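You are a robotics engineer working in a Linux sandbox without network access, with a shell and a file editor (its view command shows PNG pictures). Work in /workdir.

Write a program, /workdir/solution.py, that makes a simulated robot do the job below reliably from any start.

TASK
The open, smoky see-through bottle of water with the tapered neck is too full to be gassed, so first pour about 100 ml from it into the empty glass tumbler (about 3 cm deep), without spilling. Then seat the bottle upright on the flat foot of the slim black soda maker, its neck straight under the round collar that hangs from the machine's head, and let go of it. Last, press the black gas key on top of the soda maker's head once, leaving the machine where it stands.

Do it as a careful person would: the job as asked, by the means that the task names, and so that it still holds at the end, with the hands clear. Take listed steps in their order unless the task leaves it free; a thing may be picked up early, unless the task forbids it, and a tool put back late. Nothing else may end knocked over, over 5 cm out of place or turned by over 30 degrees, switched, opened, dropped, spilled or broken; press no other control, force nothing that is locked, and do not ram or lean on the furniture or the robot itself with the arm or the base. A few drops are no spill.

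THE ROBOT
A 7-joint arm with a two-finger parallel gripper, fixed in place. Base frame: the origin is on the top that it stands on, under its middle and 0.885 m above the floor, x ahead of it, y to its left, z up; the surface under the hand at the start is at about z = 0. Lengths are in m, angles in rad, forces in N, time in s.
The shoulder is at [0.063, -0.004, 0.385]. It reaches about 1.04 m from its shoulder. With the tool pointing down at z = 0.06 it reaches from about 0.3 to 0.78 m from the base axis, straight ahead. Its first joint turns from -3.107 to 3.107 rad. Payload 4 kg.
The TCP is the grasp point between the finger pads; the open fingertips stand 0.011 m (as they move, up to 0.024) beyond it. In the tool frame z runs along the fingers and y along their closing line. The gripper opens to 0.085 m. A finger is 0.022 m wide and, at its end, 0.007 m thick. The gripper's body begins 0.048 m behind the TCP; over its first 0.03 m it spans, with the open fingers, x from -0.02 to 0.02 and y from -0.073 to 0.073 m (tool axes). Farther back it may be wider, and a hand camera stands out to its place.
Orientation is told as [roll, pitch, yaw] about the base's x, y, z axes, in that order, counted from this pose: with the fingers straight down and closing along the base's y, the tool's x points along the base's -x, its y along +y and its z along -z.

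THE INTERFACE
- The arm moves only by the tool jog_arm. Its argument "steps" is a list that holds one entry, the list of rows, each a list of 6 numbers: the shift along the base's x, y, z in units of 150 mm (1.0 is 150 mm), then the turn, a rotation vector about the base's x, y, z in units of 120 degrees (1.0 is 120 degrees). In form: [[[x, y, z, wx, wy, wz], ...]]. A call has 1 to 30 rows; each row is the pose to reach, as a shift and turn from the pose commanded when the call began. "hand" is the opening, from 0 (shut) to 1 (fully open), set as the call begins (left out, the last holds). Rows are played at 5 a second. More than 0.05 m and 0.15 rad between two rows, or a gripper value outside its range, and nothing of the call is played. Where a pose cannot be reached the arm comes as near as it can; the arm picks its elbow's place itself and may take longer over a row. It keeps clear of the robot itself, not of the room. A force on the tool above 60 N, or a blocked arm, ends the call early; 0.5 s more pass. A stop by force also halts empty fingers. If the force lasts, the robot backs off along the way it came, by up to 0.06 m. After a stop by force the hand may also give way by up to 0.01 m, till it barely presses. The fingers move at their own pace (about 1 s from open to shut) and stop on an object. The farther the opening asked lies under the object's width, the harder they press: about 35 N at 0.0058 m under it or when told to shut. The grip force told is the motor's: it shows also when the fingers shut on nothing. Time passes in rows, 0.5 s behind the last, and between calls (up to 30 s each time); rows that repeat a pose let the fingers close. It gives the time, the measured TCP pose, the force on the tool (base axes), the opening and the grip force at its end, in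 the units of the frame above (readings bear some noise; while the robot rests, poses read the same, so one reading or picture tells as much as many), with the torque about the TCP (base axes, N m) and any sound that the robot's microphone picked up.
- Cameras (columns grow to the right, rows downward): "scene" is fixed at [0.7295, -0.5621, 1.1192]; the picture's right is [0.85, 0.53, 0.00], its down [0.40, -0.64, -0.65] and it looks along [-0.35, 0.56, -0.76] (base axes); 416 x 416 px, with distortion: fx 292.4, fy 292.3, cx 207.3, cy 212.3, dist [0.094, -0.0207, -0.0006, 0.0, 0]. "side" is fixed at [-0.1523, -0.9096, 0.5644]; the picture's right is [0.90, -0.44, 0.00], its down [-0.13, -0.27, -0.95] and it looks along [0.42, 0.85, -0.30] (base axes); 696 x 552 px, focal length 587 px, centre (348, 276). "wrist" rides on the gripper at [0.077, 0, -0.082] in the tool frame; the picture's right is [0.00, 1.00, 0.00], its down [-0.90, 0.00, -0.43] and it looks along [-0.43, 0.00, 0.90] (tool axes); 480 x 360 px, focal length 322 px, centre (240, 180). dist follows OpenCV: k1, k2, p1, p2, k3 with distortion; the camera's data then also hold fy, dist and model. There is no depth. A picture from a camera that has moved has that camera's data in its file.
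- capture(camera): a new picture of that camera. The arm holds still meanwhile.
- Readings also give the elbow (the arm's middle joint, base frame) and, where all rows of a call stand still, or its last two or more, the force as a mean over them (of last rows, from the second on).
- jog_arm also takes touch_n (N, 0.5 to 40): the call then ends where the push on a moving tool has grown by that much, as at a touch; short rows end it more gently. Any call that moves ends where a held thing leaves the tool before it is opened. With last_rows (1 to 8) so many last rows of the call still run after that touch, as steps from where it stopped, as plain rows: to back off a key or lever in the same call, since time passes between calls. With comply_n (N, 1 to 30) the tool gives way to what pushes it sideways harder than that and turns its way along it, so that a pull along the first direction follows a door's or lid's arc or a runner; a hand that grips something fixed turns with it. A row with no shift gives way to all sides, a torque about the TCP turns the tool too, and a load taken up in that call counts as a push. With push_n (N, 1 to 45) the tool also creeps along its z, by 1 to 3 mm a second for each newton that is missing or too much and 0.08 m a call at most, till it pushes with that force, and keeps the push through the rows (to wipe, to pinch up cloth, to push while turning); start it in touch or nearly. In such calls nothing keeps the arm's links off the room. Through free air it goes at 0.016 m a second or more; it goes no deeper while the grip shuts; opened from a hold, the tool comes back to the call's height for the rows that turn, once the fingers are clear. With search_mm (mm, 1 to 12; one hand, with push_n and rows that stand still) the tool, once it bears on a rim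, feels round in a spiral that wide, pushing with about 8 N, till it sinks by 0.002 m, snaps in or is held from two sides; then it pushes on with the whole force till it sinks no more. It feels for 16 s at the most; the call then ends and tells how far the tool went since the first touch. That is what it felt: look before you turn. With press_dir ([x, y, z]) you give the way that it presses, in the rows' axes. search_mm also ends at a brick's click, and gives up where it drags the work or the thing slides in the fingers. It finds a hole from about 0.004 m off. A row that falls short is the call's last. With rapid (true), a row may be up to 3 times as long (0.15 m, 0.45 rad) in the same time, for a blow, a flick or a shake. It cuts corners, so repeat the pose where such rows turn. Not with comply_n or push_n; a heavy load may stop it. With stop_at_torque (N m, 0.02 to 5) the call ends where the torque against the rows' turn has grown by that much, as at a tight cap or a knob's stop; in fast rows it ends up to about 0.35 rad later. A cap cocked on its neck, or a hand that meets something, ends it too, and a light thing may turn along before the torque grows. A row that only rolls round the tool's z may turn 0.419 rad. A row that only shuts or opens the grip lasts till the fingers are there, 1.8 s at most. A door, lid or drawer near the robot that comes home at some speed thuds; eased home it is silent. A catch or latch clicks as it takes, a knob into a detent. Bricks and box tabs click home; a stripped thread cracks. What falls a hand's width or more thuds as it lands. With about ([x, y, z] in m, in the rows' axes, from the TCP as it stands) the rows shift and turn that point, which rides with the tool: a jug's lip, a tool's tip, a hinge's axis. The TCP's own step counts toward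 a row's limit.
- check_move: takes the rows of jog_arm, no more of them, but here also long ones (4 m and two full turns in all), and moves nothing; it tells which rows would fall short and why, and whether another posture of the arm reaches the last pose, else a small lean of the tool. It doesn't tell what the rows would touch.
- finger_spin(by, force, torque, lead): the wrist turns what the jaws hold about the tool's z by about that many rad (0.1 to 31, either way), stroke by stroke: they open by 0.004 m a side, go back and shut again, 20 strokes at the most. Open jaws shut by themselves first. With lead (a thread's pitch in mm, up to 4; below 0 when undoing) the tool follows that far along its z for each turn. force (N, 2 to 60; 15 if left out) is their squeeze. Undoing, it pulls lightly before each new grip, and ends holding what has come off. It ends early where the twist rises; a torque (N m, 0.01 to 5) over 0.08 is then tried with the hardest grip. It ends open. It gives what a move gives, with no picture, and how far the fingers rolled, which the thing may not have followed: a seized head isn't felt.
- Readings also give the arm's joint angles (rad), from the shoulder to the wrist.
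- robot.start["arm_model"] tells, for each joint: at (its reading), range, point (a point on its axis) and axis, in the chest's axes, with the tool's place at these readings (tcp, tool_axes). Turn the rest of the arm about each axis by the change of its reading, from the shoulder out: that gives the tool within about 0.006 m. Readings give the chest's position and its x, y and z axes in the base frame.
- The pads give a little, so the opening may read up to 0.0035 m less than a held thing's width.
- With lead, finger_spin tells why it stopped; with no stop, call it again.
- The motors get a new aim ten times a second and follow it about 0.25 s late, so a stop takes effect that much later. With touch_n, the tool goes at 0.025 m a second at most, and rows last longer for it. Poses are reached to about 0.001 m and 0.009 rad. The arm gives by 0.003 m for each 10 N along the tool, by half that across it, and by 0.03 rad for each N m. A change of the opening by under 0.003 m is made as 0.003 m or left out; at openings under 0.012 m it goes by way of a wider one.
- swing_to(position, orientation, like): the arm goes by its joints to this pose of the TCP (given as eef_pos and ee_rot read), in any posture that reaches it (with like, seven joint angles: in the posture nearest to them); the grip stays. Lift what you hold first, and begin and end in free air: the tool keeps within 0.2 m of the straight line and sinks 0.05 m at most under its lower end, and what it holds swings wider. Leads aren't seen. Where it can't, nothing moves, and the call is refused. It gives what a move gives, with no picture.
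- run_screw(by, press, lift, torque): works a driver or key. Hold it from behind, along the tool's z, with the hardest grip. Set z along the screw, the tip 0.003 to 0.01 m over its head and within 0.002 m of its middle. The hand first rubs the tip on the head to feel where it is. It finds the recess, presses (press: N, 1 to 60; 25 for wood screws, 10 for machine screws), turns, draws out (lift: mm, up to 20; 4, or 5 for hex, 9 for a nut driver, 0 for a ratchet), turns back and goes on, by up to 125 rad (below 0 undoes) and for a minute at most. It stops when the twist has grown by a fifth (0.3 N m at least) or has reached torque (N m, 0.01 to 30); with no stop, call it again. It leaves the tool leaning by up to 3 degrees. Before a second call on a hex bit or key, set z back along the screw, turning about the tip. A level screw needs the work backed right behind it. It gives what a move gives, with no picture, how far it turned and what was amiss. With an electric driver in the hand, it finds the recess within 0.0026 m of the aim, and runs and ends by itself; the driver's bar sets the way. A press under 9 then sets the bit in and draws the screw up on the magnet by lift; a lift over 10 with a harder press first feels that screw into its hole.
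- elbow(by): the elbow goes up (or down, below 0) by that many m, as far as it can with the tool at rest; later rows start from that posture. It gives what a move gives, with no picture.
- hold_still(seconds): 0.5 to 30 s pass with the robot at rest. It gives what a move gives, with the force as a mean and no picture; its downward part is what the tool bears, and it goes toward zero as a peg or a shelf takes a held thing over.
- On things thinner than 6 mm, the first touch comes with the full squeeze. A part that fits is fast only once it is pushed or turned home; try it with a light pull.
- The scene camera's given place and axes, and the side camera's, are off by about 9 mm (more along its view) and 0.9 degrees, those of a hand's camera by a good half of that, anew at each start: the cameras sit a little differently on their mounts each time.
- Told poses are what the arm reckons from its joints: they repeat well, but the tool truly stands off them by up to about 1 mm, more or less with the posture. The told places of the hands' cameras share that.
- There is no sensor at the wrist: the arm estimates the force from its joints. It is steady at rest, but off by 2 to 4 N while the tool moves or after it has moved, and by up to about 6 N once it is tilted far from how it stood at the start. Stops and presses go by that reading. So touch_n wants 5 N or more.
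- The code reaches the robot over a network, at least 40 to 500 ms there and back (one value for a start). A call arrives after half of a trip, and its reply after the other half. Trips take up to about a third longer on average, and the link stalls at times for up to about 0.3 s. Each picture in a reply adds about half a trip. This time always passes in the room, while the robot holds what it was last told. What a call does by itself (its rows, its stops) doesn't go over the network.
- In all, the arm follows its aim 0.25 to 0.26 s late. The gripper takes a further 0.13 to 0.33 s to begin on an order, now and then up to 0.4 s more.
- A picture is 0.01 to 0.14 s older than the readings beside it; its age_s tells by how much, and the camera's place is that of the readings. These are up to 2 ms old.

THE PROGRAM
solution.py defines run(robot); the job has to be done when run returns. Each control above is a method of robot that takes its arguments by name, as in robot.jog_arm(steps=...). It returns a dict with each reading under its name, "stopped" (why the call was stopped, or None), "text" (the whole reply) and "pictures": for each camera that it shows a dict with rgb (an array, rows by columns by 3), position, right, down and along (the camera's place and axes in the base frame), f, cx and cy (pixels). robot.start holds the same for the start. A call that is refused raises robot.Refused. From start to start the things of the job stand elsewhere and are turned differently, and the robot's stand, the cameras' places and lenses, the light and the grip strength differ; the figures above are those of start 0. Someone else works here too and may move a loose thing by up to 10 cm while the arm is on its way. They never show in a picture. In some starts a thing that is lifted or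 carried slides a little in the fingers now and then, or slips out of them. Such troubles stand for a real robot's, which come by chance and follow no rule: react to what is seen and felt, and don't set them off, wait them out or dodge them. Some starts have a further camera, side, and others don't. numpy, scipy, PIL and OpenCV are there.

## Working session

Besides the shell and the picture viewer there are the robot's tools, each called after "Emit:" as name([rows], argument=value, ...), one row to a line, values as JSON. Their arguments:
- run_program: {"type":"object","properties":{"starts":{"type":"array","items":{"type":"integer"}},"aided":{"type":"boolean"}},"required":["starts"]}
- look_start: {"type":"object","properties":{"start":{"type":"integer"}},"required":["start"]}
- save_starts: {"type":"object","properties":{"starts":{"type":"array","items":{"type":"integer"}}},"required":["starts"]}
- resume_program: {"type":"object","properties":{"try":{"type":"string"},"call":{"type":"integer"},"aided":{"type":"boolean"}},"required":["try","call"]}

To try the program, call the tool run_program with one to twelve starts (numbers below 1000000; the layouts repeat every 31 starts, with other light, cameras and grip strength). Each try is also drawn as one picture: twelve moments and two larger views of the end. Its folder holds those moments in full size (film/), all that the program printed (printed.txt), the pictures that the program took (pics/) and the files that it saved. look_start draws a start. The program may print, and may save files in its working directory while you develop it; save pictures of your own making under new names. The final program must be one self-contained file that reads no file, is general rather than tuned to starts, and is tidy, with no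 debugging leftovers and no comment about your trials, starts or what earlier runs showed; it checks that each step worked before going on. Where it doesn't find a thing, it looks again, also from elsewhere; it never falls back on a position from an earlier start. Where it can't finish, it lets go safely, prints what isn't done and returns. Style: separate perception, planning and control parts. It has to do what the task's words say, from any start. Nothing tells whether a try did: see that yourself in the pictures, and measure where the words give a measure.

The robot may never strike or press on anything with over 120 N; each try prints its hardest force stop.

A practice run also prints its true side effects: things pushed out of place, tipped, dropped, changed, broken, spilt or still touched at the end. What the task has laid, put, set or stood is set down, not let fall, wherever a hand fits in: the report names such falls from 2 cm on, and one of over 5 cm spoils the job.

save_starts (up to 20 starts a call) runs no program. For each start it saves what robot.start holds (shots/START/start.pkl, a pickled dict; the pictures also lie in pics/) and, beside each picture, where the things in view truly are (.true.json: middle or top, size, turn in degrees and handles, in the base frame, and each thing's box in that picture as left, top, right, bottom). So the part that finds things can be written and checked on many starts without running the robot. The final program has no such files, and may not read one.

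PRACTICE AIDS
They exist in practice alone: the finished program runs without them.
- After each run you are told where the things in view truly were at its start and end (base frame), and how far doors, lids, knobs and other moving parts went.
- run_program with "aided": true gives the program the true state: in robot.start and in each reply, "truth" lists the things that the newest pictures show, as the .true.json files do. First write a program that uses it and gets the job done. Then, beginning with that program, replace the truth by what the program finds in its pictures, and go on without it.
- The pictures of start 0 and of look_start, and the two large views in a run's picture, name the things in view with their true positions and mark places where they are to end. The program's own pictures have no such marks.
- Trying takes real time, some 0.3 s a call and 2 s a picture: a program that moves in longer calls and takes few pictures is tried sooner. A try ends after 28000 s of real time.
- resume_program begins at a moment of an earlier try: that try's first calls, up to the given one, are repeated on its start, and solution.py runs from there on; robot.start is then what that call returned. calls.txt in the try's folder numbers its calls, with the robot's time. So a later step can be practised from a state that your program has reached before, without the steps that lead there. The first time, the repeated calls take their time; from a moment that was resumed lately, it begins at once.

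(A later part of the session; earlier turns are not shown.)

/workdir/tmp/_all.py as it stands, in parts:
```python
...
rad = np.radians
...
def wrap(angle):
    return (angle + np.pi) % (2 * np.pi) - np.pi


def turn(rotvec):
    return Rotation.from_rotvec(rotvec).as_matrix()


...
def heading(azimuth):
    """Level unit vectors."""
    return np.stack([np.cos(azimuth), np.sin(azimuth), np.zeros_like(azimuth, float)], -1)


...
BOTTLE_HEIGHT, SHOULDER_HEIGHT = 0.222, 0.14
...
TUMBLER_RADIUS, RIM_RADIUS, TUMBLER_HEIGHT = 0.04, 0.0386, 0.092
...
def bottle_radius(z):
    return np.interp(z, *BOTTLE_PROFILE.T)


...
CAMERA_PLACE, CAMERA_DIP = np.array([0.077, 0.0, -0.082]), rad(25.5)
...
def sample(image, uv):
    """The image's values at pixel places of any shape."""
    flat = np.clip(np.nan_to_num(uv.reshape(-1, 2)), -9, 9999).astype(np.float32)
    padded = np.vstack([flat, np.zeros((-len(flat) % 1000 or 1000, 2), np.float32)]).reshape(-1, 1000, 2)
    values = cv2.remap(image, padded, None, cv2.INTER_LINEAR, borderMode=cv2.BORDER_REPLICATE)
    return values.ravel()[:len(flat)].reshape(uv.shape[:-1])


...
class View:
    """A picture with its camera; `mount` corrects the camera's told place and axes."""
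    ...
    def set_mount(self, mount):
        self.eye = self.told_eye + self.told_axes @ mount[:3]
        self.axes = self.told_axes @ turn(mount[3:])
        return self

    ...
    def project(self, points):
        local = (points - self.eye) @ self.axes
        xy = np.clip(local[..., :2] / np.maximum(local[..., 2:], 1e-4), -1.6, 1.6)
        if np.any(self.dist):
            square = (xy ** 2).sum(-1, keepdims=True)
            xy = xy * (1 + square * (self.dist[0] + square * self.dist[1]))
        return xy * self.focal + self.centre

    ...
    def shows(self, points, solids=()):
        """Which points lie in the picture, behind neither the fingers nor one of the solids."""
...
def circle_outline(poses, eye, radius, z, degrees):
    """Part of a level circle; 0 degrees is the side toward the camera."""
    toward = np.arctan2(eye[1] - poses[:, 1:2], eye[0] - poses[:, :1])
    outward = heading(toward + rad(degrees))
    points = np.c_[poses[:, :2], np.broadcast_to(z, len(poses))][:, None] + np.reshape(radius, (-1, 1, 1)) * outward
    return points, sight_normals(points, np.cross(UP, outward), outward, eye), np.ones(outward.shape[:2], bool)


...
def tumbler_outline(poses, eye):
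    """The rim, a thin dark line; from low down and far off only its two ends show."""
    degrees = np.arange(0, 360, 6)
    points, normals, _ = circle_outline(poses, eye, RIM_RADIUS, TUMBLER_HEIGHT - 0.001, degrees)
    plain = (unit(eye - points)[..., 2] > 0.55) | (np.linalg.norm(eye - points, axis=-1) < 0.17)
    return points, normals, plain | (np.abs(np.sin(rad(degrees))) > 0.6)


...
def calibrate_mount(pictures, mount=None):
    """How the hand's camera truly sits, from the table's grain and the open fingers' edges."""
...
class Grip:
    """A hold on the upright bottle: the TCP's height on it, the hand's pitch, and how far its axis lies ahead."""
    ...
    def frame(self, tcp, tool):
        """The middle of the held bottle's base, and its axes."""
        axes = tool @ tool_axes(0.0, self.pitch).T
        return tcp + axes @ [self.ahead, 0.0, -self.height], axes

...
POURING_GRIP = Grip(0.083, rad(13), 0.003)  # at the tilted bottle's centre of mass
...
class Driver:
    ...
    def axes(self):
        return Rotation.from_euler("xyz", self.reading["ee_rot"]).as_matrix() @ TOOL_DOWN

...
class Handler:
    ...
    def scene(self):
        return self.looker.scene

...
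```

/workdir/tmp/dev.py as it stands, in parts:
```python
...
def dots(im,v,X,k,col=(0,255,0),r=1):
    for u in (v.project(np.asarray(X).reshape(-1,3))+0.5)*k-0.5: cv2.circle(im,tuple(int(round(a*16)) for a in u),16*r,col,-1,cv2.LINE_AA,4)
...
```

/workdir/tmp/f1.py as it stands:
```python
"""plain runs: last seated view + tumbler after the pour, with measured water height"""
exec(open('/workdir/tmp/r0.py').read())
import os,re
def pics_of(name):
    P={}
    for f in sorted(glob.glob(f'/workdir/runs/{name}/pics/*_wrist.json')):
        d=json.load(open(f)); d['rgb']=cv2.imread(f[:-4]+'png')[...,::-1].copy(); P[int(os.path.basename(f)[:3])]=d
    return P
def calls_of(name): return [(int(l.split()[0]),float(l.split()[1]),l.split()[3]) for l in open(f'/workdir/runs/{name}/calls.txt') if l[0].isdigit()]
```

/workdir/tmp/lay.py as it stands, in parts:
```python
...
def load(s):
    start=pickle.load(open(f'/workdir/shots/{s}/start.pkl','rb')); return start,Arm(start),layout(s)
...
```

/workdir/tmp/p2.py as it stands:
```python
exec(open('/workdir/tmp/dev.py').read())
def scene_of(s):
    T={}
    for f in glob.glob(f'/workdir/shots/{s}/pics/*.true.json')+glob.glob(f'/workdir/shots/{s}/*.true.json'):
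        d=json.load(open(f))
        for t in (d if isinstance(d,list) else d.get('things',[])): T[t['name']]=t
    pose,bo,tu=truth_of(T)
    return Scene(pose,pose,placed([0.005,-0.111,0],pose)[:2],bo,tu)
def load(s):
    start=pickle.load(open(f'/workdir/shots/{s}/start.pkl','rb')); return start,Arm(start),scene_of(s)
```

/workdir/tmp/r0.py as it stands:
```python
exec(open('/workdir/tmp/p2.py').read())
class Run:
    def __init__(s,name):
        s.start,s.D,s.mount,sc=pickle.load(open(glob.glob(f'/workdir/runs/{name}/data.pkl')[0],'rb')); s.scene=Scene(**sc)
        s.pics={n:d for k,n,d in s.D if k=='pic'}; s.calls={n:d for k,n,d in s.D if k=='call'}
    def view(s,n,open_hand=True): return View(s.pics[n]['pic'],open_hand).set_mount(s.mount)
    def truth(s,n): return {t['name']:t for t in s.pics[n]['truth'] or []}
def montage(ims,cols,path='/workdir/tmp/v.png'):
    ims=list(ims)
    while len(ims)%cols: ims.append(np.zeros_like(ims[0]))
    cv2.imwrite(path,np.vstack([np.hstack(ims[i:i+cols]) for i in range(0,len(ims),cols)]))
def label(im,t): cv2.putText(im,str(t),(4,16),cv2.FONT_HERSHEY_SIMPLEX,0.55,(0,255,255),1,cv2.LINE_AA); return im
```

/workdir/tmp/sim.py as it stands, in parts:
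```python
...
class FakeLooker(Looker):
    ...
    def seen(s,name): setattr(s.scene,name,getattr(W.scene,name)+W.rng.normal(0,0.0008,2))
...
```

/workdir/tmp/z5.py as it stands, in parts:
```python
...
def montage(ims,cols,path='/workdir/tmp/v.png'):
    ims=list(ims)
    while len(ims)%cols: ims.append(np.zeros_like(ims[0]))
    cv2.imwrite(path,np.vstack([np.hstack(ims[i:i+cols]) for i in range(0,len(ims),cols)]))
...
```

Emit:
run_program(starts=[642041,268772,762789,373492,817042,710651,864102,760874,671626,547720])

```text
start 642041: the program ran to its end; ended at 449 s after 183 calls; force stops 0; side effects: none; picture: runs/027_start642041/film.png
truly, at the start (base frame, m): soda bottle middle [0.334, -0.013, 0.111], turned -90.0 degrees; tumbler middle [0.215, -0.318, 0.046], turned 178.0 degrees; soda maker stand top [0.733, 0.151, 0.016], turned -45.0 degrees; soda maker gas key middle [0.751, 0.168, 0.34], slid to -0.0 (shut 0.0, open 0.004); ice maker lid middle [0.603, 0.295, 0.407], turned to -0.0 degrees (shut 0.0, open 100.0); ice maker ice key middle [0.421, 0.407, 0.416], slid to -0.0 (shut 0.0, open 0.004)
truly, at the end (base frame, m): soda bottle middle [0.734, 0.15, 0.127], turned -147.0 degrees; tumbler middle [0.215, -0.318, 0.046], turned 178.0 degrees; soda maker stand top [0.733, 0.151, 0.016], turned -45.0 degrees; soda maker gas key middle [0.751, 0.168, 0.34], slid to -0.0 (shut 0.0, open 0.004); ice maker lid middle [0.603, 0.295, 0.407], turned to -0.0 degrees (shut 0.0, open 100.0); soda maker bottle collar middle [0.733, 0.151, 0.269], slid to 0.0 (shut 0.0, open 0.03); coffee canister lid middle [0.815, 0.076, 0.21], turned 135.0 degrees; soda maker middle [0.768, 0.18, 0.19], turned -45.0 degrees; ice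 maker ice key middle [0.421, 0.407, 0.416], slid to -0.0 (shut 0.0, open 0.004)
truly, parts that move: soda maker gas key slides from 0 (shut) to 4 (open) mm: -0 at the start, -0 to 4 on the way, -0 at the end; ice maker lid turns from 0 (shut) to 100 (open) degrees: -0 at the start, -0 to -0 on the way, -0 at the end; ice maker ice key slides from 0 (shut) to 4 (open) mm: -0 at the start, -0 to -0 on the way, -0 at the end; coffee machine lid turns from 0 (shut) to 100 (open) degrees: -0 at the start, -0 to -0 on the way, -0 at the end; soda maker bottle collar slides from 0 (shut) to 30 (open) mm: 0 at the start, 0 to 0 on the way, 0 at the end

start 268772: the program ran to its end; ended at 366 s after 170 calls; force stops 0; side effects: none; picture: runs/027_start268772/film.png
truly, at the start (base frame, m): soda bottle middle [0.229, 0.429, 0.111], turned 1.0 degrees; tumbler middle [0.36, -0.029, 0.046], turned -174.0 degrees; soda maker stand top [0.312, 0.625, 0.016], turned 0.0 degrees; soda maker gas key middle [0.312, 0.65, 0.34], slid to -0.0 (shut 0.0, open 0.004); ice maker lid middle [0.119, 0.635, 0.407], turned to -0.0 degrees (shut 0.0, open 100.0)
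truly, at the end (base frame, m): soda bottle middle [0.312, 0.626, 0.127], turned -16.0 degrees; tumbler middle [0.36, -0.029, 0.046], turned -174.0 degrees; ice maker lid middle [0.119, 0.635, 0.407], turned to -0.0 degrees (shut 0.0, open 100.0); coffee canister lid middle [0.422, 0.63, 0.21], turned 180.0 degrees; soda maker middle [0.316, 0.67, 0.19], turned 0.0 degrees; ice maker ice key middle [-0.09, 0.585, 0.416], slid to -0.0 (shut 0.0, open 0.004)
truly, parts that move: soda maker gas key slides from 0 (shut) to 4 (open) mm: -0 at the start, -0 to 4 on the way, -0 at the end; ice maker lid turns from 0 (shut) to 100 (open) degrees: -0 at the start, -0 to -0 on the way, -0 at the end; ice maker ice key slides from 0 (shut) to 4 (open) mm: -0 at the start, -0 to -0 on the way, -0 at the end; soda maker bottle collar slides from 0 (shut) to 30 (open) mm: 0 at the start, 0 to 0 on the way, 0 at the end

start 762789: the program ran to its end; ended at 235 s after 110 calls; force stops 0; side effects: none; picture: runs/027_start762789/film.png
truly, at the start (base frame, m): soda bottle middle [0.218, 0.429, 0.111], turned -72.0 degrees; tumbler middle [0.14, 0.276, 0.046], turned -116.0 degrees; soda maker stand top [0.486, 0.54, 0.016], turned -45.0 degrees; soda maker gas key middle [0.503, 0.557, 0.34], slid to -0.0 (shut 0.0, open 0.004); coffee machine lid middle [-0.079, 0.776, 0.346], turned to -0.0 degrees (shut 0.0, open 100.0)
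truly, at the end (base frame, m): soda bottle middle [0.489, 0.542, 0.127], turned -157.0 degrees; tumbler middle [0.14, 0.276, 0.046], turned -116.0 degrees; ice maker lid middle [0.356, 0.684, 0.407], turned to -0.0 degrees (shut 0.0, open 100.0); soda maker bottle collar middle [0.486, 0.54, 0.269], slid to 0.0 (shut 0.0, open 0.03); coffee canister lid middle [0.567, 0.465, 0.21], turned 135.0 degrees; soda maker middle [0.52, 0.569, 0.19], turned -45.0 degrees
truly, parts that move: soda maker gas key slides from 0 (shut) to 4 (open) mm: -0 at the start, -0 to 4 on the way, -0 at the end; coffee machine lid turns from 0 (shut) to 100 (open) degrees: -0 at the start, -0 to -0 on the way, -0 at the end; ice maker lid turns from 0 (shut) to 100 (open) degrees: -0 at the start, -0 to -0 on the way, -0 at the end; soda maker bottle collar slides from 0 (shut) to 30 (open) mm: 0 at the start, 0 to 0 on the way, 0 at the end; ice maker ice key slides from 0 (shut) to 4 (open) mm: -0 at the start, -0 to -0 on the way, -0 at the end

start 373492: the program ran to its end; ended at 367 s after 172 calls; force stops 0; side effects: spilled 103 ml or g; something was spilt; picture: runs/027_start373492/film.png
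truly, at the start (base frame, m): soda bottle middle [0.334, -0.03, 0.111], turned -77.0 degrees; tumbler middle [0.144, -0.199, 0.046], turned 89.0 degrees; soda maker stand top [0.733, 0.151, 0.016], turned -45.0 degrees; soda maker gas key middle [0.751, 0.168, 0.34], slid to -0.0 (shut 0.0, open 0.004); ice maker lid middle [0.603, 0.295, 0.407], turned to -0.0 degrees (shut 0.0, open 100.0)
truly, at the end (base frame, m): soda bottle middle [0.735, 0.152, 0.127], turned -106.0 degrees; tumbler middle [0.218, -0.239, 0.046], turned 92.0 degrees; soda maker stand top [0.733, 0.151, 0.016], turned -45.0 degrees; soda maker gas key middle [0.751, 0.168, 0.34], slid to -0.0 (shut 0.0, open 0.004); ice maker lid middle [0.603, 0.295, 0.407], turned to -0.0 degrees (shut 0.0, open 100.0); soda maker bottle collar middle [0.733, 0.151, 0.269], slid to 0.0 (shut 0.0, open 0.03); coffee canister lid middle [0.815, 0.076, 0.21], turned 135.0 degrees; soda maker middle [0.768, 0.18, 0.19], turned -45.0 degrees; ice maker ice key middle [0.421, 0.407, 0.416], slid to -0.0 (shut 0.0, open 0.004)
truly, parts that move: soda maker gas key slides from 0 (shut) to 4 (open) mm: -0 at the start, -0 to 4 on the way, -0 at the end; ice maker lid turns from 0 (shut) to 100 (open) degrees: -0 at the start, -0 to -0 on the way, -0 at the end; ice maker ice key slides from 0 (shut) to 4 (open) mm: -0 at the start, -0 to -0 on the way, -0 at the end; coffee machine lid turns from 0 (shut) to 100 (open) degrees: -0 at the start, -0 to -0 on the way, -0 at the end; soda maker bottle collar slides from 0 (shut) to 30 (open) mm: 0 at the start, 0 to 0 on the way, 0 at the end

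start 817042: the program ran to its end; ended at 420 s after 168 calls; force stops 0; side effects: none; picture: runs/027_start817042/film.png
truly, at the start (base frame, m): soda bottle middle [0.374, 0.265, 0.111], turned -22.0 degrees; tumbler middle [0.029, 0.267, 0.046], turned 152.0 degrees; soda maker stand top [0.556, 0.61, 0.016], turned -45.0 degrees; soda maker gas key middle [0.574, 0.628, 0.34], slid to -0.0 (shut 0.0, open 0.004)
truly, at the end (base frame, m): soda bottle middle [0.557, 0.611, 0.127], turned -80.0 degrees; soda maker gas key middle [0.574, 0.628, 0.34], slid to -0.0 (shut 0.0, open 0.004); ice maker lid middle [0.427, 0.754, 0.407], turned to -0.0 degrees (shut 0.0, open 100.0); soda maker bottle collar middle [0.557, 0.61, 0.269], slid to 0.0 (shut 0.0, open 0.03); coffee canister lid middle [0.638, 0.536, 0.21], turned 135.0 degrees; soda maker middle [0.591, 0.64, 0.19], turned -45.0 degrees; ice maker ice key middle [0.244, 0.866, 0.416], slid to -0.0 (shut 0.0, open 0.004)
truly, parts that move: soda maker gas key slides from 0 (shut) to 4 (open) mm: -0 at the start, -0 to 4 on the way, -0 at the end; ice maker lid turns from 0 (shut) to 100 (open) degrees: -0 at the start, -0 to -0 on the way, -0 at the end; soda maker bottle collar slides from 0 (shut) to 30 (open) mm: 0 at the start, 0 to 0 on the way, 0 at the end; ice maker ice key slides from 0 (shut) to 4 (open) mm: -0 at the start, -0 to -0 on the way, -0 at the end

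start 710651: the program ran to its end; ended at 369 s after 166 calls; force stops 0; side effects: none; picture: runs/027_start710651/film.png
truly, at the start (base frame, m): soda bottle middle [0.148, 0.391, 0.111], turned 165.0 degrees; tumbler middle [0.206, 0.255, 0.046], turned 65.0 degrees; soda maker stand top [0.486, 0.54, 0.016], turned -45.0 degrees; soda maker gas key middle [0.503, 0.557, 0.34], slid to -0.0 (shut 0.0, open 0.004); ice maker lid middle [0.356, 0.684, 0.407], turned to -0.0 degrees (shut 0.0, open 100.0); soda maker bottle collar middle [0.486, 0.54, 0.269], slid to 0.0 (shut 0.0, open 0.03); ice maker ice key middle [0.173, 0.795, 0.416], slid to -0.0 (shut 0.0, open 0.004)
truly, at the end (base frame, m): soda bottle middle [0.487, 0.541, 0.127], turned 90.0 degrees; tumbler middle [0.206, 0.255, 0.046], turned 65.0 degrees; soda maker stand top [0.486, 0.54, 0.016], turned -45.0 degrees; soda maker gas key middle [0.503, 0.557, 0.34], slid to -0.0 (shut 0.0, open 0.004); ice maker lid middle [0.356, 0.684, 0.407], turned to -0.0 degrees (shut 0.0, open 100.0); soda maker bottle collar middle [0.486, 0.54, 0.269], slid to 0.0 (shut 0.0, open 0.03); coffee canister lid middle [0.567, 0.465, 0.21], turned 135.0 degrees; soda maker middle [0.52, 0.569, 0.19], turned -45.0 degrees; ice maker ice key middle [0.173, 0.795, 0.416], slid to -0.0 (shut 0.0, open 0.004)
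truly, parts that move: soda maker gas key slides from 0 (shut) to 4 (open) mm: -0 at the start, -0 to 4 on the way, -0 at the end; ice maker lid turns from 0 (shut) to 100 (open) degrees: -0 at the start, -0 to -0 on the way, -0 at the end; soda maker bottle collar slides from 0 (shut) to 30 (open) mm: 0 at the start, 0 to 0 on the way, 0 at the end; ice maker ice key slides from 0 (shut) to 4 (open) mm: -0 at the start, -0 to -0 on the way, -0 at the end

start 864102: the program ran to its end; ended at 350 s after 147 calls; force stops 0; side effects: none; picture: runs/027_start864102/film.png
truly, at the start (base frame, m): soda bottle middle [0.504, 0.387, 0.111], turned 55.0 degrees; tumbler middle [0.02, 0.372, 0.046], turned 95.0 degrees; soda maker stand top [0.521, 0.575, 0.016], turned -45.0 degrees; soda maker gas key middle [0.539, 0.593, 0.34], slid to -0.0 (shut 0.0, open 0.004); soda maker bottle collar middle [0.521, 0.575, 0.269], slid to 0.0 (shut 0.0, open 0.03); coffee canister lid middle [0.602, 0.501, 0.21], turned 135.0 degrees
truly, at the end (base frame, m): soda bottle middle [0.522, 0.577, 0.127], turned 7.0 degrees; tumbler middle [0.02, 0.372, 0.046], turned 95.0 degrees; ice maker lid middle [0.391, 0.719, 0.407], turned to -0.0 degrees (shut 0.0, open 100.0); coffee canister lid middle [0.602, 0.501, 0.21], turned 135.0 degrees; soda maker middle [0.555, 0.604, 0.19], turned -45.0 degrees; ice maker ice key middle [0.209, 0.831, 0.416], slid to -0.0 (shut 0.0, open 0.004); coffee canister middle [0.602, 0.501, 0.1], turned 135.0 degrees
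truly, parts that move: soda maker gas key slides from 0 (shut) to 4 (open) mm: -0 at the start, -0 to 4 on the way, -0 at the end; soda maker bottle collar slides from 0 (shut) to 30 (open) mm: 0 at the start, 0 to 0 on the way, 0 at the end; ice maker lid turns from 0 (shut) to 100 (open) degrees: -0 at the start, -0 to -0 on the way, -0 at the end; ice maker ice key slides from 0 (shut) to 4 (open) mm: -0 at the start, -0 to -0 on the way, -0 at the end

start 760874: the program ran to its end; ended at 293 s after 123 calls; force stops 0; side effects: none; picture: runs/027_start760874/film.png
truly, at the start (base frame, m): soda bottle middle [0.559, 0.35, 0.111], turned 55.0 degrees; tumbler middle [0.24, 0.266, 0.046], turned 172.0 degrees; soda maker stand top [0.556, 0.54, 0.016], turned -45.0 degrees; soda maker gas key middle [0.574, 0.557, 0.34], slid to -0.0 (shut 0.0, open 0.004)
truly, at the end (base frame, m): soda bottle middle [0.555, 0.538, 0.127], turned 18.0 degrees; tumbler middle [0.24, 0.266, 0.046], turned 172.0 degrees; ice maker lid middle [0.427, 0.684, 0.407], turned to -0.0 degrees (shut 0.0, open 100.0); soda maker bottle collar middle [0.557, 0.54, 0.269], slid to 0.0001 (shut 0.0, open 0.03); coffee canister lid middle [0.638, 0.465, 0.21], turned 135.0 degrees; soda maker middle [0.591, 0.569, 0.19], turned -45.0 degrees; ice maker ice key middle [0.244, 0.795, 0.416], slid to -0.0 (shut 0.0, open 0.004); coffee canister middle [0.638, 0.465, 0.1], turned 135.0 degrees
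truly, parts that move: soda maker gas key slides from 0 (shut) to 4 (open) mm: -0 at the start, -0 to 4 on the way, -0 at the end; ice maker lid turns from 0 (shut) to 100 (open) degrees: -0 at the start, -0 to -0 on the way, -0 at the end; ice maker ice key slides from 0 (shut) to 4 (open) mm: -0 at the start, -0 to -0 on the way, -0 at the end; soda maker bottle collar slides from 0 (shut) to 30 (open) mm: 0 at the start, 0 to 0.1 on the way, 0.1 at the end

start 671626: the program ran to its end; ended at 392 s after 182 calls; force stops 0; side effects: none; picture: runs/027_start671626/film.png
truly, at the start (base frame, m): soda bottle middle [0.389, 0.235, 0.111], turned 171.0 degrees; tumbler middle [0.34, -0.012, 0.046], turned -86.0 degrees; soda maker stand top [0.312, 0.625, 0.016], turned 0.0 degrees; soda maker gas key middle [0.312, 0.65, 0.34], slid to -0.0 (shut 0.0, open 0.004)
truly, at the end (base frame, m): soda bottle middle [0.311, 0.628, 0.127], turned 131.0 degrees; tumbler middle [0.34, -0.012, 0.046], turned -86.0 degrees; ice maker lid middle [0.119, 0.635, 0.407], turned to -0.0 degrees (shut 0.0, open 100.0); coffee canister lid middle [0.422, 0.63, 0.21], turned 180.0 degrees; soda maker middle [0.316, 0.67, 0.19], turned 0.0 degrees; ice maker ice key middle [-0.09, 0.585, 0.416], slid to -0.0 (shut 0.0, open 0.004)
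truly, parts that move: soda maker gas key slides from 0 (shut) to 4 (open) mm: -0 at the start, -0 to 4 on the way, -0 at the end; ice maker lid turns from 0 (shut) to 100 (open) degrees: -0 at the start, -0 to -0 on the way, -0 at the end; soda maker bottle collar slides from 0 (shut) to 30 (open) mm: 0 at the start, 0 to 0 on the way, 0 at the end; ice maker ice key slides from 0 (shut) to 4 (open) mm: -0 at the start, -0 to -0 on the way, -0 at the end

start 547720: the program ran to its end; ended at 283 s after 113 calls; force stops 0; side effects: none; picture: runs/027_start547720/film.png
truly, at the start (base frame, m): soda bottle middle [0.39, 0.267, 0.111], turned 129.0 degrees; tumbler middle [0.192, 0.194, 0.046], turned 152.0 degrees; soda maker stand top [0.592, 0.575, 0.016], turned -45.0 degrees; soda maker gas key middle [0.61, 0.593, 0.34], slid to -0.0 (shut 0.0, open 0.004)
truly, at the end (base frame, m): soda bottle middle [0.59, 0.576, 0.127], turned 70.0 degrees; tumbler middle [0.192, 0.194, 0.046], turned 152.0 degrees; ice maker lid middle [0.462, 0.719, 0.407], turned to -0.0 degrees (shut 0.0, open 100.0); coffee canister lid middle [0.673, 0.501, 0.21], turned 135.0 degrees; soda maker middle [0.626, 0.604, 0.19], turned -45.0 degrees; ice maker ice key middle [0.279, 0.831, 0.416], slid to -0.0 (shut 0.0, open 0.004)
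truly, parts that move: soda maker gas key slides from 0 (shut) to 4 (open) mm: -0 at the start, -0 to 4 on the way, -0 at the end; ice maker lid turns from 0 (shut) to 100 (open) degrees: -0 at the start, -0 to -0 on the way, -0 at the end; ice maker ice key slides from 0 (shut) to 4 (open) mm: -0 at the start, -0 to -0 on the way, -0 at the end; soda maker bottle collar slides from 0 (shut) to 30 (open) mm: 0 at the start, 0 to 0 on the way, 0 at the end
```

```bash
cd /workdir && cat > tmp/f2.py <<'E'
exec(open('/workdir/tmp/f1.py').read())
name=sys.argv[1]; P=pics_of(name); C=calls_of(name); a,b=float(sys.argv[2]),float(sys.argv[3])
caps=[(n,t) for n,t,k in C if k=='capture']; ids=[n for n in P if n][:len(caps)]; mount=calibrate_mount([P[n] for n in ids[:6]]); ims=[]
for (cn,t),n in zip(caps,ids):
    if not a<=t<=b: continue
    v=View(P[n],False).set_mount(mount); im=np.uint8(255*(P[n]['rgb'][...,::-1]/255.)**0.7).copy()
    for xy,col in zip(sys.argv[4:],((0,0,255),(0,255,0))):
        X=tumbler_outline(np.array(eval(xy))[None],v.eye)[0][0][::4]; X=X[v.shows(X)]
        if len(X): dots(im,v,X,1,col,2)
    ims.append(label(cv2.resize(im,(288,216),interpolation=cv2.INTER_AREA),'%d c%d %.0fs'%(n,cn,t)))
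montage(ims,5)
E
python tmp/f2.py 027_start373492 25 235 0.144,-0.199 0.218,-0.239; awk '{printf "%s:%s:%s ", $1,$2,substr($4,1,1)}' runs/027_start373492/calls.txt | cut -c 1-1300
```

```text
1:2.3:s 2:3.6:s 3:5.6:s 4:7.5:s 5:9.3:s 6:11.2:s 7:15.9:s 8:16.1:c 9:20.1:s 10:20.3:c 11:23.1:s 12:23.2:c 13:26.6:s 14:26.8:c 15:30.7:s 16:30.9:c 17:35.0:s 18:35.2:c 19:47.8:s 20:51.1:s 21:51.3:c 22:56.1:s 23:56.3:c 24:60.7:j 25:64.1:s 26:64.3:c 27:67.0:j 28:67.2:c 29:69.3:j 30:69.5:c 31:73.2:j 32:75.0:j 33:76.1:j 34:76.3:c 35:79.6:j 36:79.8:c 37:83.4:j 38:83.7:c 39:87.3:j 40:87.5:c 41:91.1:j 42:91.4:c 43:94.7:j 44:95.0:c 45:98.7:j 46:98.9:c 47:102.5:j 48:102.7:c 49:106.4:j 50:106.6:c 51:110.3:j 52:110.6:c 53:113.9:j 54:114.1:c 55:117.4:j 56:119.9:j 57:121.2:j 58:124.7:j 59:124.9:c 60:131.0:j 61:131.2:c 62:134.8:j 63:136.8:j 64:137.9:j 65:138.2:c 66:142.6:j 67:142.8:c 68:144.7:c 69:150.6:j 70:150.8:c 71:154.5:j 72:159.0:j 73:160.7:j 74:166.5:h 75:168.9:j 76:169.2:c 77:174.8:j 78:175.8:j 79:176.0:c 80:177.6:c 81:183.1:j 82:183.3:c 83:187.1:j 84:191.8:j 85:193.1:j 86:198.9:h 87:201.4:j 88:201.6:c 89:207.1:j 90:208.0:j 91:208.2:c 92:209.9:c 93:212.6:j 94:214.7:j 95:216.0:j 96:219.5:j 97:219.8:c 98:222.5:j 99:224.3:s 100:224.5:c 101:227.4:s 102:227.6:c 103:230.6:s 104:233.4:s 105:233.6:c 106:237.4:s 107:239.8:s 108:241.7:s 109:241.9:c 110:244.5:j 111:244.8:c 112:246.8:j 113:247.0:c 114:250.7:j 115:252.7:j 116:253.8:j 117:254.0:c 118:259.0:j 119:259.2:c 120:262.8:j 121:263.1:c 122:266
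```

View /workdir/tmp/v.png

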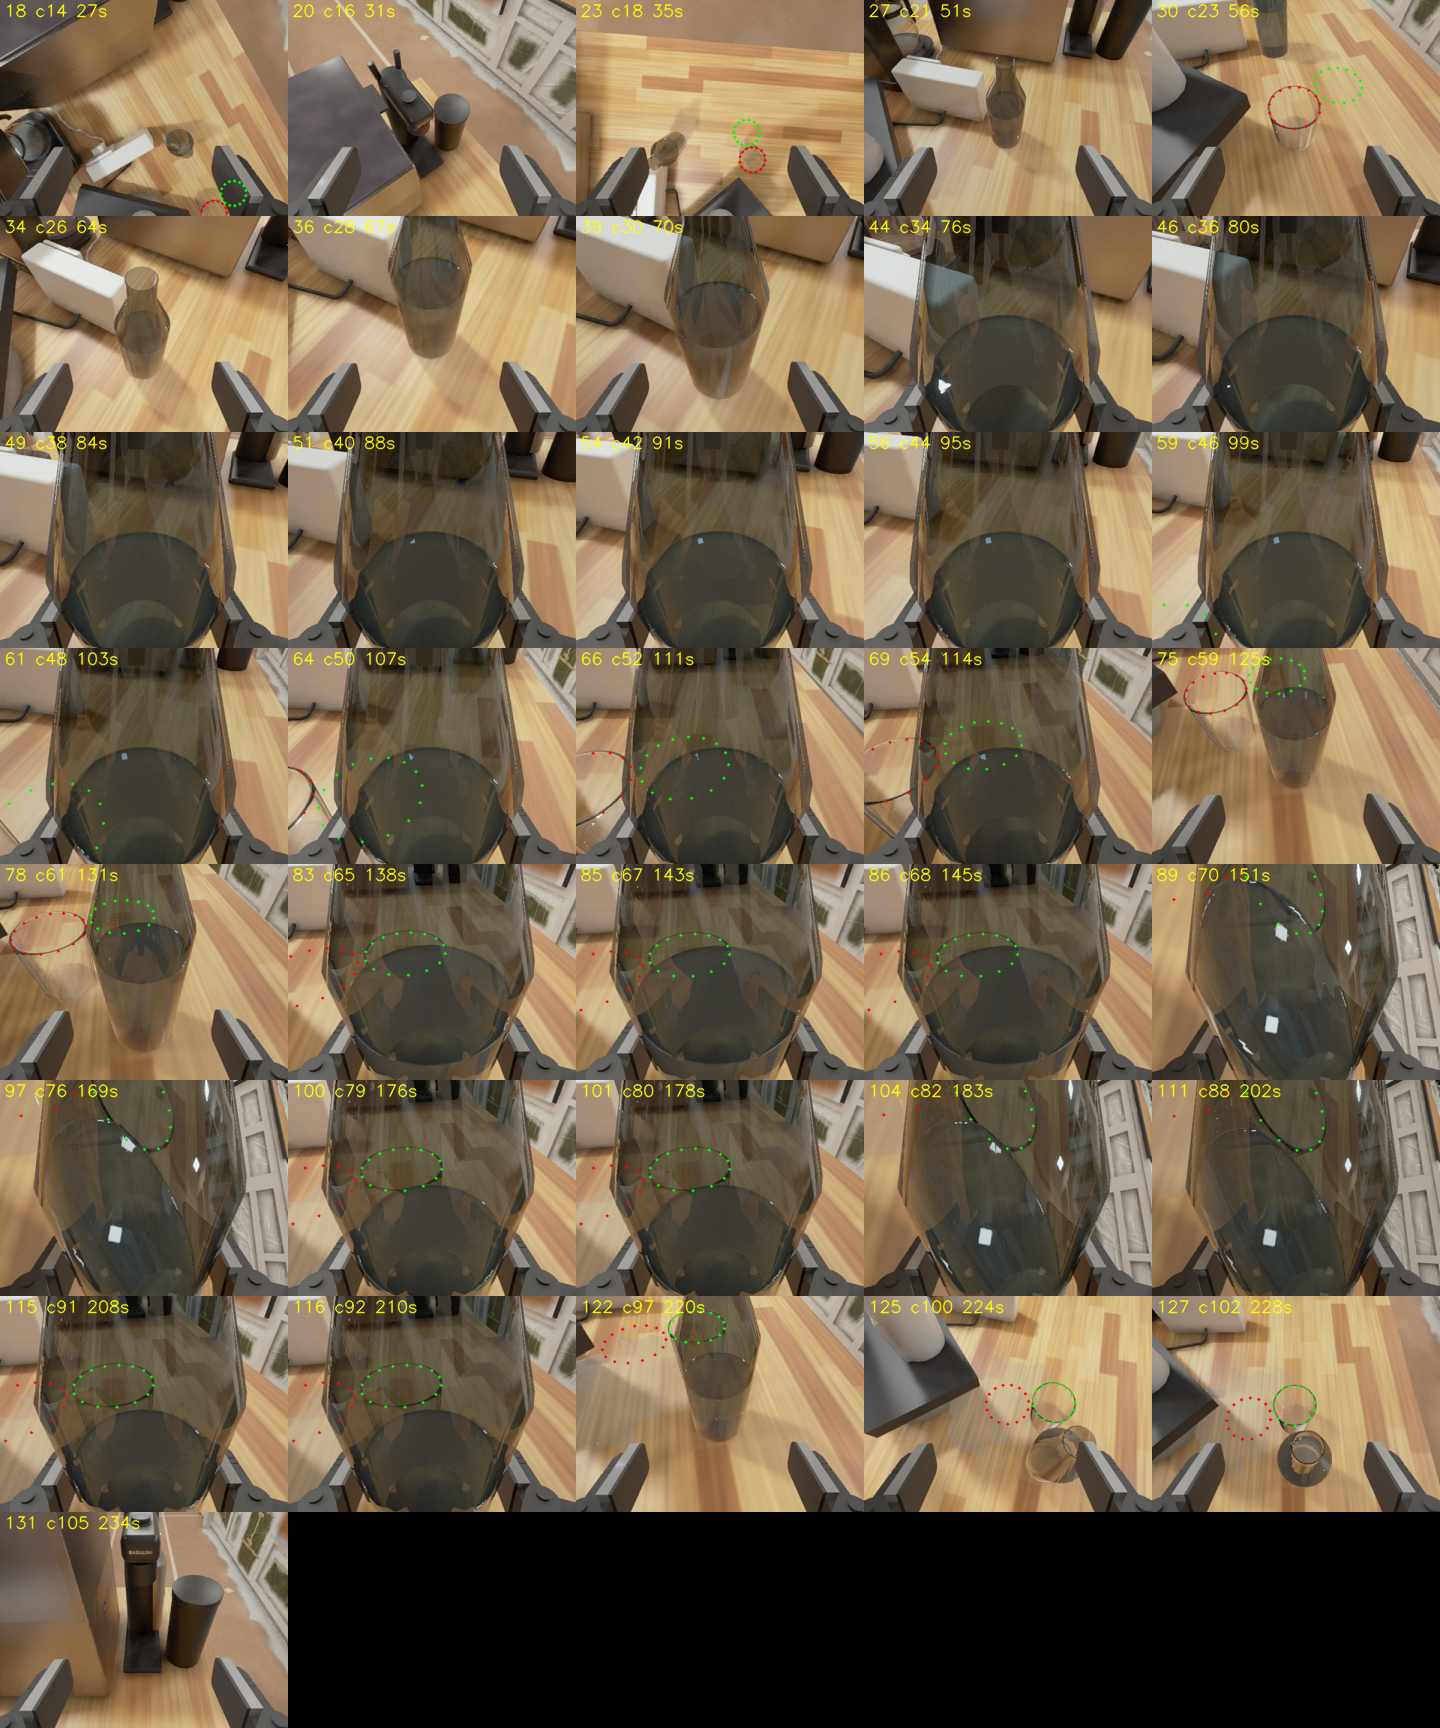

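```bash
cd /workdir && mkdir -p tmp/tt && cat > tmp/t1.py <<'E'
"""collects views with the bottle in hand or before it, with the tumbler's true place"""
exec(open('/workdir/tmp/f1.py').read())
KEYS=('rgb','position','right','down','along','f','cx','cy')
for d in sorted(glob.glob('/workdir/runs/01[4-9]*')+glob.glob('/workdir/runs/02[2-4]*')):
    name=os.path.basename(d)
    if not os.path.exists(d+'/data.pkl'): continue
    R=Run(name); T=[R.truth(k)['tumbler']['centre'][:2] for k in sorted(R.pics) if 'tumbler' in R.truth(k)]
    if not T or np.ptp(T,axis=0).max()>0.002: print(name,'skipped',T and (T[0],T[-1])); continue
    holds=[int(m) for m in re.findall(r'#(\d+) .*seconds',open(d+'/log.txt').read())]; out=[]
    for n,p in R.pics.items():
        if not p['grip'] or p['camera']!='wrist': continue
        g=Grip(**p['grip']); base,axes=g.frame(p['tcp'],p['axes'])
        out.append(dict(n=n,pic={k:p['pic'][k] for k in KEYS},base=base,axes=axes,pouring=abs(g.height-0.083)<0.012 and g.pitch<rad(15.5) or axes[2,2]<0.9,wet=bool(holds and n>holds[0]),tcp=p['tcp'],tool=p['axes']))
    pickle.dump(dict(name=name,mount=R.mount,tumbler=np.array(T[0]),est=R.scene.tumbler,scene=vars(R.scene),views=out),open(f'/workdir/tmp/tt/{name}.pkl','wb'))
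E
python tmp/t1.py; ls tmp/tt | wc -l; du -sh tmp/tt; df -h /workdir | tail -1
cat > tmp/t2.py <<'E'
exec(open('/workdir/tmp/r0.py').read())
rows=[]
for f in sorted(glob.glob('/workdir/tmp/tt/*.pkl')):
    o=pickle.load(open(f,'rb')); V=o['views']; k=[i for i,v in enumerate(V) if v['axes'][2,2]<0.8]
    if not k: continue
    u,t=V[k[0]-1],V[k[0]]; way=o['tumbler']-u['base'][:2]; side=np.degrees(wrap(np.arctan2(way[1],way[0])-np.arctan2(u['axes'][1,0],u['axes'][0,0])))
    rows.append((round(side),o['name'],o['mount'],o['tumbler'],u,t))
rows.sort(key=lambda r:r[0]); print([r[0] for r in rows]); ims=[]; seen={}
for side,name,mount,tum,u,t in rows:
    b=round(side/15)
    seen[b]=seen.get(b,0)+1
    if seen[b]>1: continue
    for x in (u,t):
        v=View(x['pic'],False).set_mount(mount); im=np.uint8(255*(np.asarray(x['pic']['rgb'])[...,::-1]/255.)**0.6).copy()
        X=tumbler_outline(tum[None],v.eye)[0][0][::6]; X=X[v.shows(X)]
        if len(X): dots(im,v,X,1,(0,255,0),2)
        ims.append(label(cv2.resize(im,(320,240),interpolation=cv2.INTER_AREA),'%d %s'%(side,name[4:])))
montage(ims,4)
E
python tmp/t2.py
```

```text
017_start47 skipped ([0.368, -0.035], [0.36, -0.149])
017_start50 skipped ([0.35, -0.006], [0.354, -0.119])
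018_start47 skipped ([0.368, -0.035], [0.379, -0.057])
018_start50 skipped ([0.35, -0.006], [0.347, -0.011])
018_start62 skipped ([0.215, -0.318], [0.19, -0.381])
52
837M	tmp/tt
/dev/vda        252G  8.8G   73G  11% /
[-92, -90, -76, -76, -75, -75, -75, -75, -75, -75, -75, -75, -75, -74, -61, -45, -45, -31, -30, -30, -30, 30, 30, 30, 60, 60, 74, 74, 74, 74, 75, 75, 75, 75, 75, 75, 75, 75, 75, 75, 75, 75, 75, 75, 75, 89, 89, 90, 90, 90]
```

View /workdir/tmp/v.png

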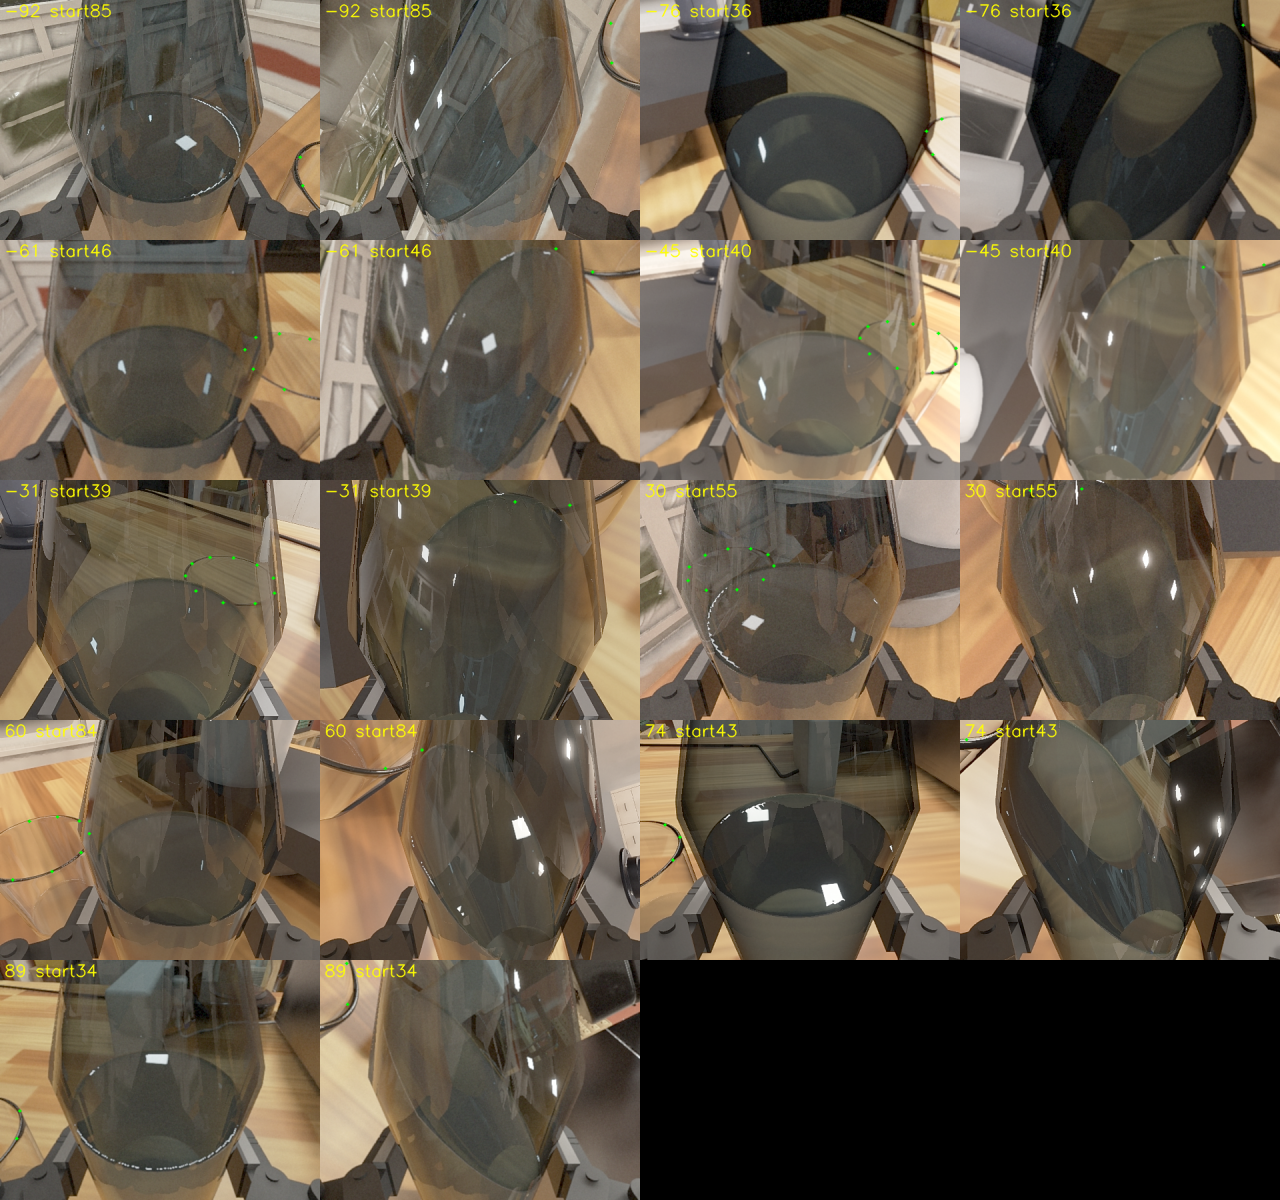

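```bash
cd /workdir && cat > tmp/t3.py <<'E'
"""upright views at the pouring place (the last before each tilt), logged and plain runs"""
exec(open('/workdir/tmp/f1.py').read())
CAM=turn([0.0,-CAMERA_DIP,0.0])@turn([0.0,0.0,np.pi/2]); out=[]
for f in sorted(glob.glob('/workdir/tmp/tt/*.pkl')):
    o=pickle.load(open(f,'rb')); V=o['views']
    for i,v in enumerate(V[:-1]):
        if v['axes'][2,2]>0.99 and V[i+1]['axes'][2,2]<0.8 and V[i+1]['n']<v['n']+4:
            out.append(dict(name=o['name'],n=v['n'],pic=v['pic'],mount=o['mount'],base=v['base'],axes=v['axes'],tumbler=o['tumbler'],there=True))
PL={'025_start26':(0.054,0.366),'025_start27':(0.274,-0.302),'025_start28':(0.007,0.354),'025_start29':(0.245,0.141),'025_start30':(0.341,-0.321),'026_start1001':(0.181,0.257),'026_start2002':(0.247,0.175),'026_start3003':(0.274,-0.302),'026_start4004':(0.272,0.287),'026_start5005':(0.205,0.187),'026_start6006':(0.191,-0.171),'026_start7007':(0.215,-0.351),
'027_start642041':(0.215,-0.318),'027_start268772':(0.36,-0.029),'027_start762789':(0.14,0.276),'027_start373492':(0.218,-0.239),'027_start817042':(0.029,0.267),'027_start710651':(0.206,0.255),'027_start864102':(0.02,0.372),'027_start760874':(0.24,0.266),'027_start671626':(0.34,-0.012),'027_start547720':(0.192,0.194)}
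for name,tum in PL.items():
    P=pics_of(name); ids=[n for n in P if n]; mount=calibrate_mount([P[n] for n in ids[:6]]); F=[]
    for n in ids:
        v=View(P[n],False); tool=v.told_axes@CAM.T; F.append(POURING_GRIP.frame(v.told_eye-tool@CAMERA_PLACE,tool))
    for i,n in enumerate(ids[:-1]):
        if F[i][1][2,2]>0.99 and 0.45<F[i+1][1][2,2]<0.7 and F[i][0][2]<0.03 and F[i+1][0][2]<0.1:
            out.append(dict(name=name,n=n,pic=P[n],mount=mount,base=F[i][0],axes=F[i][1],tumbler=np.array(tum),there=True))
print(len(out)); pickle.dump(out,open('/workdir/tmp/rims.pkl','wb'))
E
python tmp/t3.py
cat > tmp/t4.py <<'E'
exec(open('/workdir/tmp/r0.py').read())
D=pickle.load(open('/workdir/tmp/rims.pkl','rb')); rng=np.random.default_rng(0)
SH=np.array([s for s in itertools.product(np.arange(-0.006,0.0061,0.001),repeat=2) if np.hypot(*s)<0.0065])
def profiles(view,place,base,axes):
    P,N,plain=circle_outline(place+SH,view.eye,RIM_RADIUS,TUMBLER_HEIGHT-0.001,np.arange(0,360,4))
    mid=P[len(SH)//2]; x,y,z=((view.eye+np.linspace(0,1,60)[:,None,None]*(mid-view.eye)-base)@axes).T
    behind=((np.hypot(x,y)<bottle_radius(z)+0.0015)&(z<BOTTLE_HEIGHT)).any(1); used=view.shows(mid)
    light=np.log(view.grey); ac=(-0.003,-0.002,-0.0005,0,0.0005,0.002,0.003)
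    return np.float16([sample(light,view.project(P[:,used]+a*N[:,used])) for a in ac]),behind[used],np.arange(0,360,4)[used]
R=[]
for d in D:
    v=View(d['pic'],False).set_mount(d['mount']); az=np.arctan2(d['axes'][1,0],d['axes'][0,0]); way=d['tumbler']-d['base'][:2]
    side=np.degrees(wrap(np.arctan2(way[1],way[0])-az))
    R.append((d['name'],d['n'],True,side,0,*profiles(v,d['tumbler'],d['base'],d['axes'])))
    for s in range(-90,91,15):
        p=d['base'][:2]+0.12*heading(az+rad(float(s)))[:2]; off=np.linalg.norm(p-d['tumbler'])
        if off>0.02: R.append((d['name'],d['n'],False,s,off,*profiles(v,p,d['base'],d['axes'])))
    for k in range(4):
        off=rng.uniform(0.018,0.04); p=d['tumbler']+off*heading(rng.uniform(0,7))[:2]
        R.append((d['name'],d['n'],False,side,off,*profiles(v,p,d['base'],d['axes'])))
pickle.dump(R,open('/workdir/tmp/rimp.pkl','wb')); print(len(R))
E
python tmp/t4.py
cat > tmp/t5.py <<'E'
import pickle,numpy as np,itertools
from scipy import ndimage
R=pickle.load(open('/workdir/tmp/rimp.pkl','rb')); there=np.array([r[2] for r in R]); side=np.array([abs(r[3]) for r in R]); n=np.array([len(r[6]) for r in R])
def score(r,w,cin,cout,lo,pad,sm):
    L=np.float32(r[5])
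    if not L.shape[2]: return 0
    if sm: L=ndimage.uniform_filter1d(L,sm,axis=2,mode='nearest')
    a,b=(L[0],L[6]) if w else (L[1],L[5])
    c=np.clip((np.minimum(a,b)-L[2:5].min(0))/np.where(r[6],cin,cout),lo,1)
    return (c.sum(1)/(L.shape[2]+pad)).max()
res=[]
for par in itertools.product((0,1),(0.06,0.12),(0.12,0.2,0.3),(0,-0.5),(0,3),(0,3)):
    S=np.array([score(r,*par) for r in R]); ok=n>=8
    thr=np.sort(S[~there&ok])[-3]; res.append(((S[there]<thr).sum(),np.percentile(S[there],5)-np.percentile(S[~there&ok],99),par,thr))
for r in sorted(res,key=lambda r:(r[0],-r[1]))[:8]: print(r)
par=sorted(res,key=lambda r:(r[0],-r[1]))[0][2]; S=np.array([score(r,*par) for r in R])
for s in range(0,91,15):
    m=abs(side-s)<7.5; print(s,'n',np.median(n[m]),'pos',np.sort(S[m&there]).round(2)[:8],(m&there).sum(),'neg',np.sort(S[m&~there]).round(2)[::-1][:6])
E
python tmp/t5.py
```

```text
153
2603
(np.int64(3), np.float64(0.1715732041088413), (0, 0.06, 0.3, 0, 3, 3), np.float64(0.5007865677277247))
(np.int64(4), np.float64(0.12871603698277534), (1, 0.06, 0.3, 0, 3, 3), np.float64(0.5115540548302662))
(np.int64(4), np.float64(0.10601209936601086), (1, 0.06, 0.3, 0, 3, 0), np.float64(0.5237991898148149))
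(np.int64(6), np.float64(0.16519541100237883), (0, 0.06, 0.2, 0, 3, 3), np.float64(0.5211176050120386))
(np.int64(6), np.float64(0.15453466045356162), (0, 0.06, 0.3, 0, 3, 0), np.float64(0.5152420343137255))
(np.int64(6), np.float64(0.1382732237851888), (0, 0.06, 0.3, -0.5, 3, 3), np.float64(0.4076173861821492))
(np.int64(6), np.float64(0.13085383953518426), (0, 0.06, 0.12, 0, 3, 3), np.float64(0.52780482172966))
(np.int64(7), np.float64(0.16203290107157736), (0, 0.06, 0.2, 0, 3, 0), np.float64(0.5474877450980393))
0 n 90.0 pos [] 0 neg [0.36 0.32 0.32 0.31 0.31 0.3 ]
15 n 90.0 pos [0.61 0.91] 2 neg [0.35 0.34 0.31 0.31 0.3  0.3 ]
30 n 90.0 pos [0.51 0.52 0.52 0.56 0.57 0.57 0.67 0.69] 19 neg [0.4  0.35 0.35 0.34 0.33 0.33]
45 n 90.0 pos [0.55 0.63 0.64 0.69 0.71 0.71 0.74 0.74] 11 neg [0.3  0.29 0.28 0.27 0.27 0.27]
60 n 55.0 pos [0.47 0.52 0.55 0.55 0.57 0.58 0.62 0.64] 14 neg [0.41 0.38 0.37 0.37 0.36 0.36]
75 n 36.0 pos [0.57 0.61 0.63 0.64 0.66 0.7  0.7  0.71] 89 neg [0.58 0.52 0.5  0.45 0.43 0.42]
90 n 18.0 pos [0.   0.   0.86 0.86 0.86 0.87 0.87 0.87] 18 neg [0.48 0.48 0.45 0.39 0.38 0.38]
```

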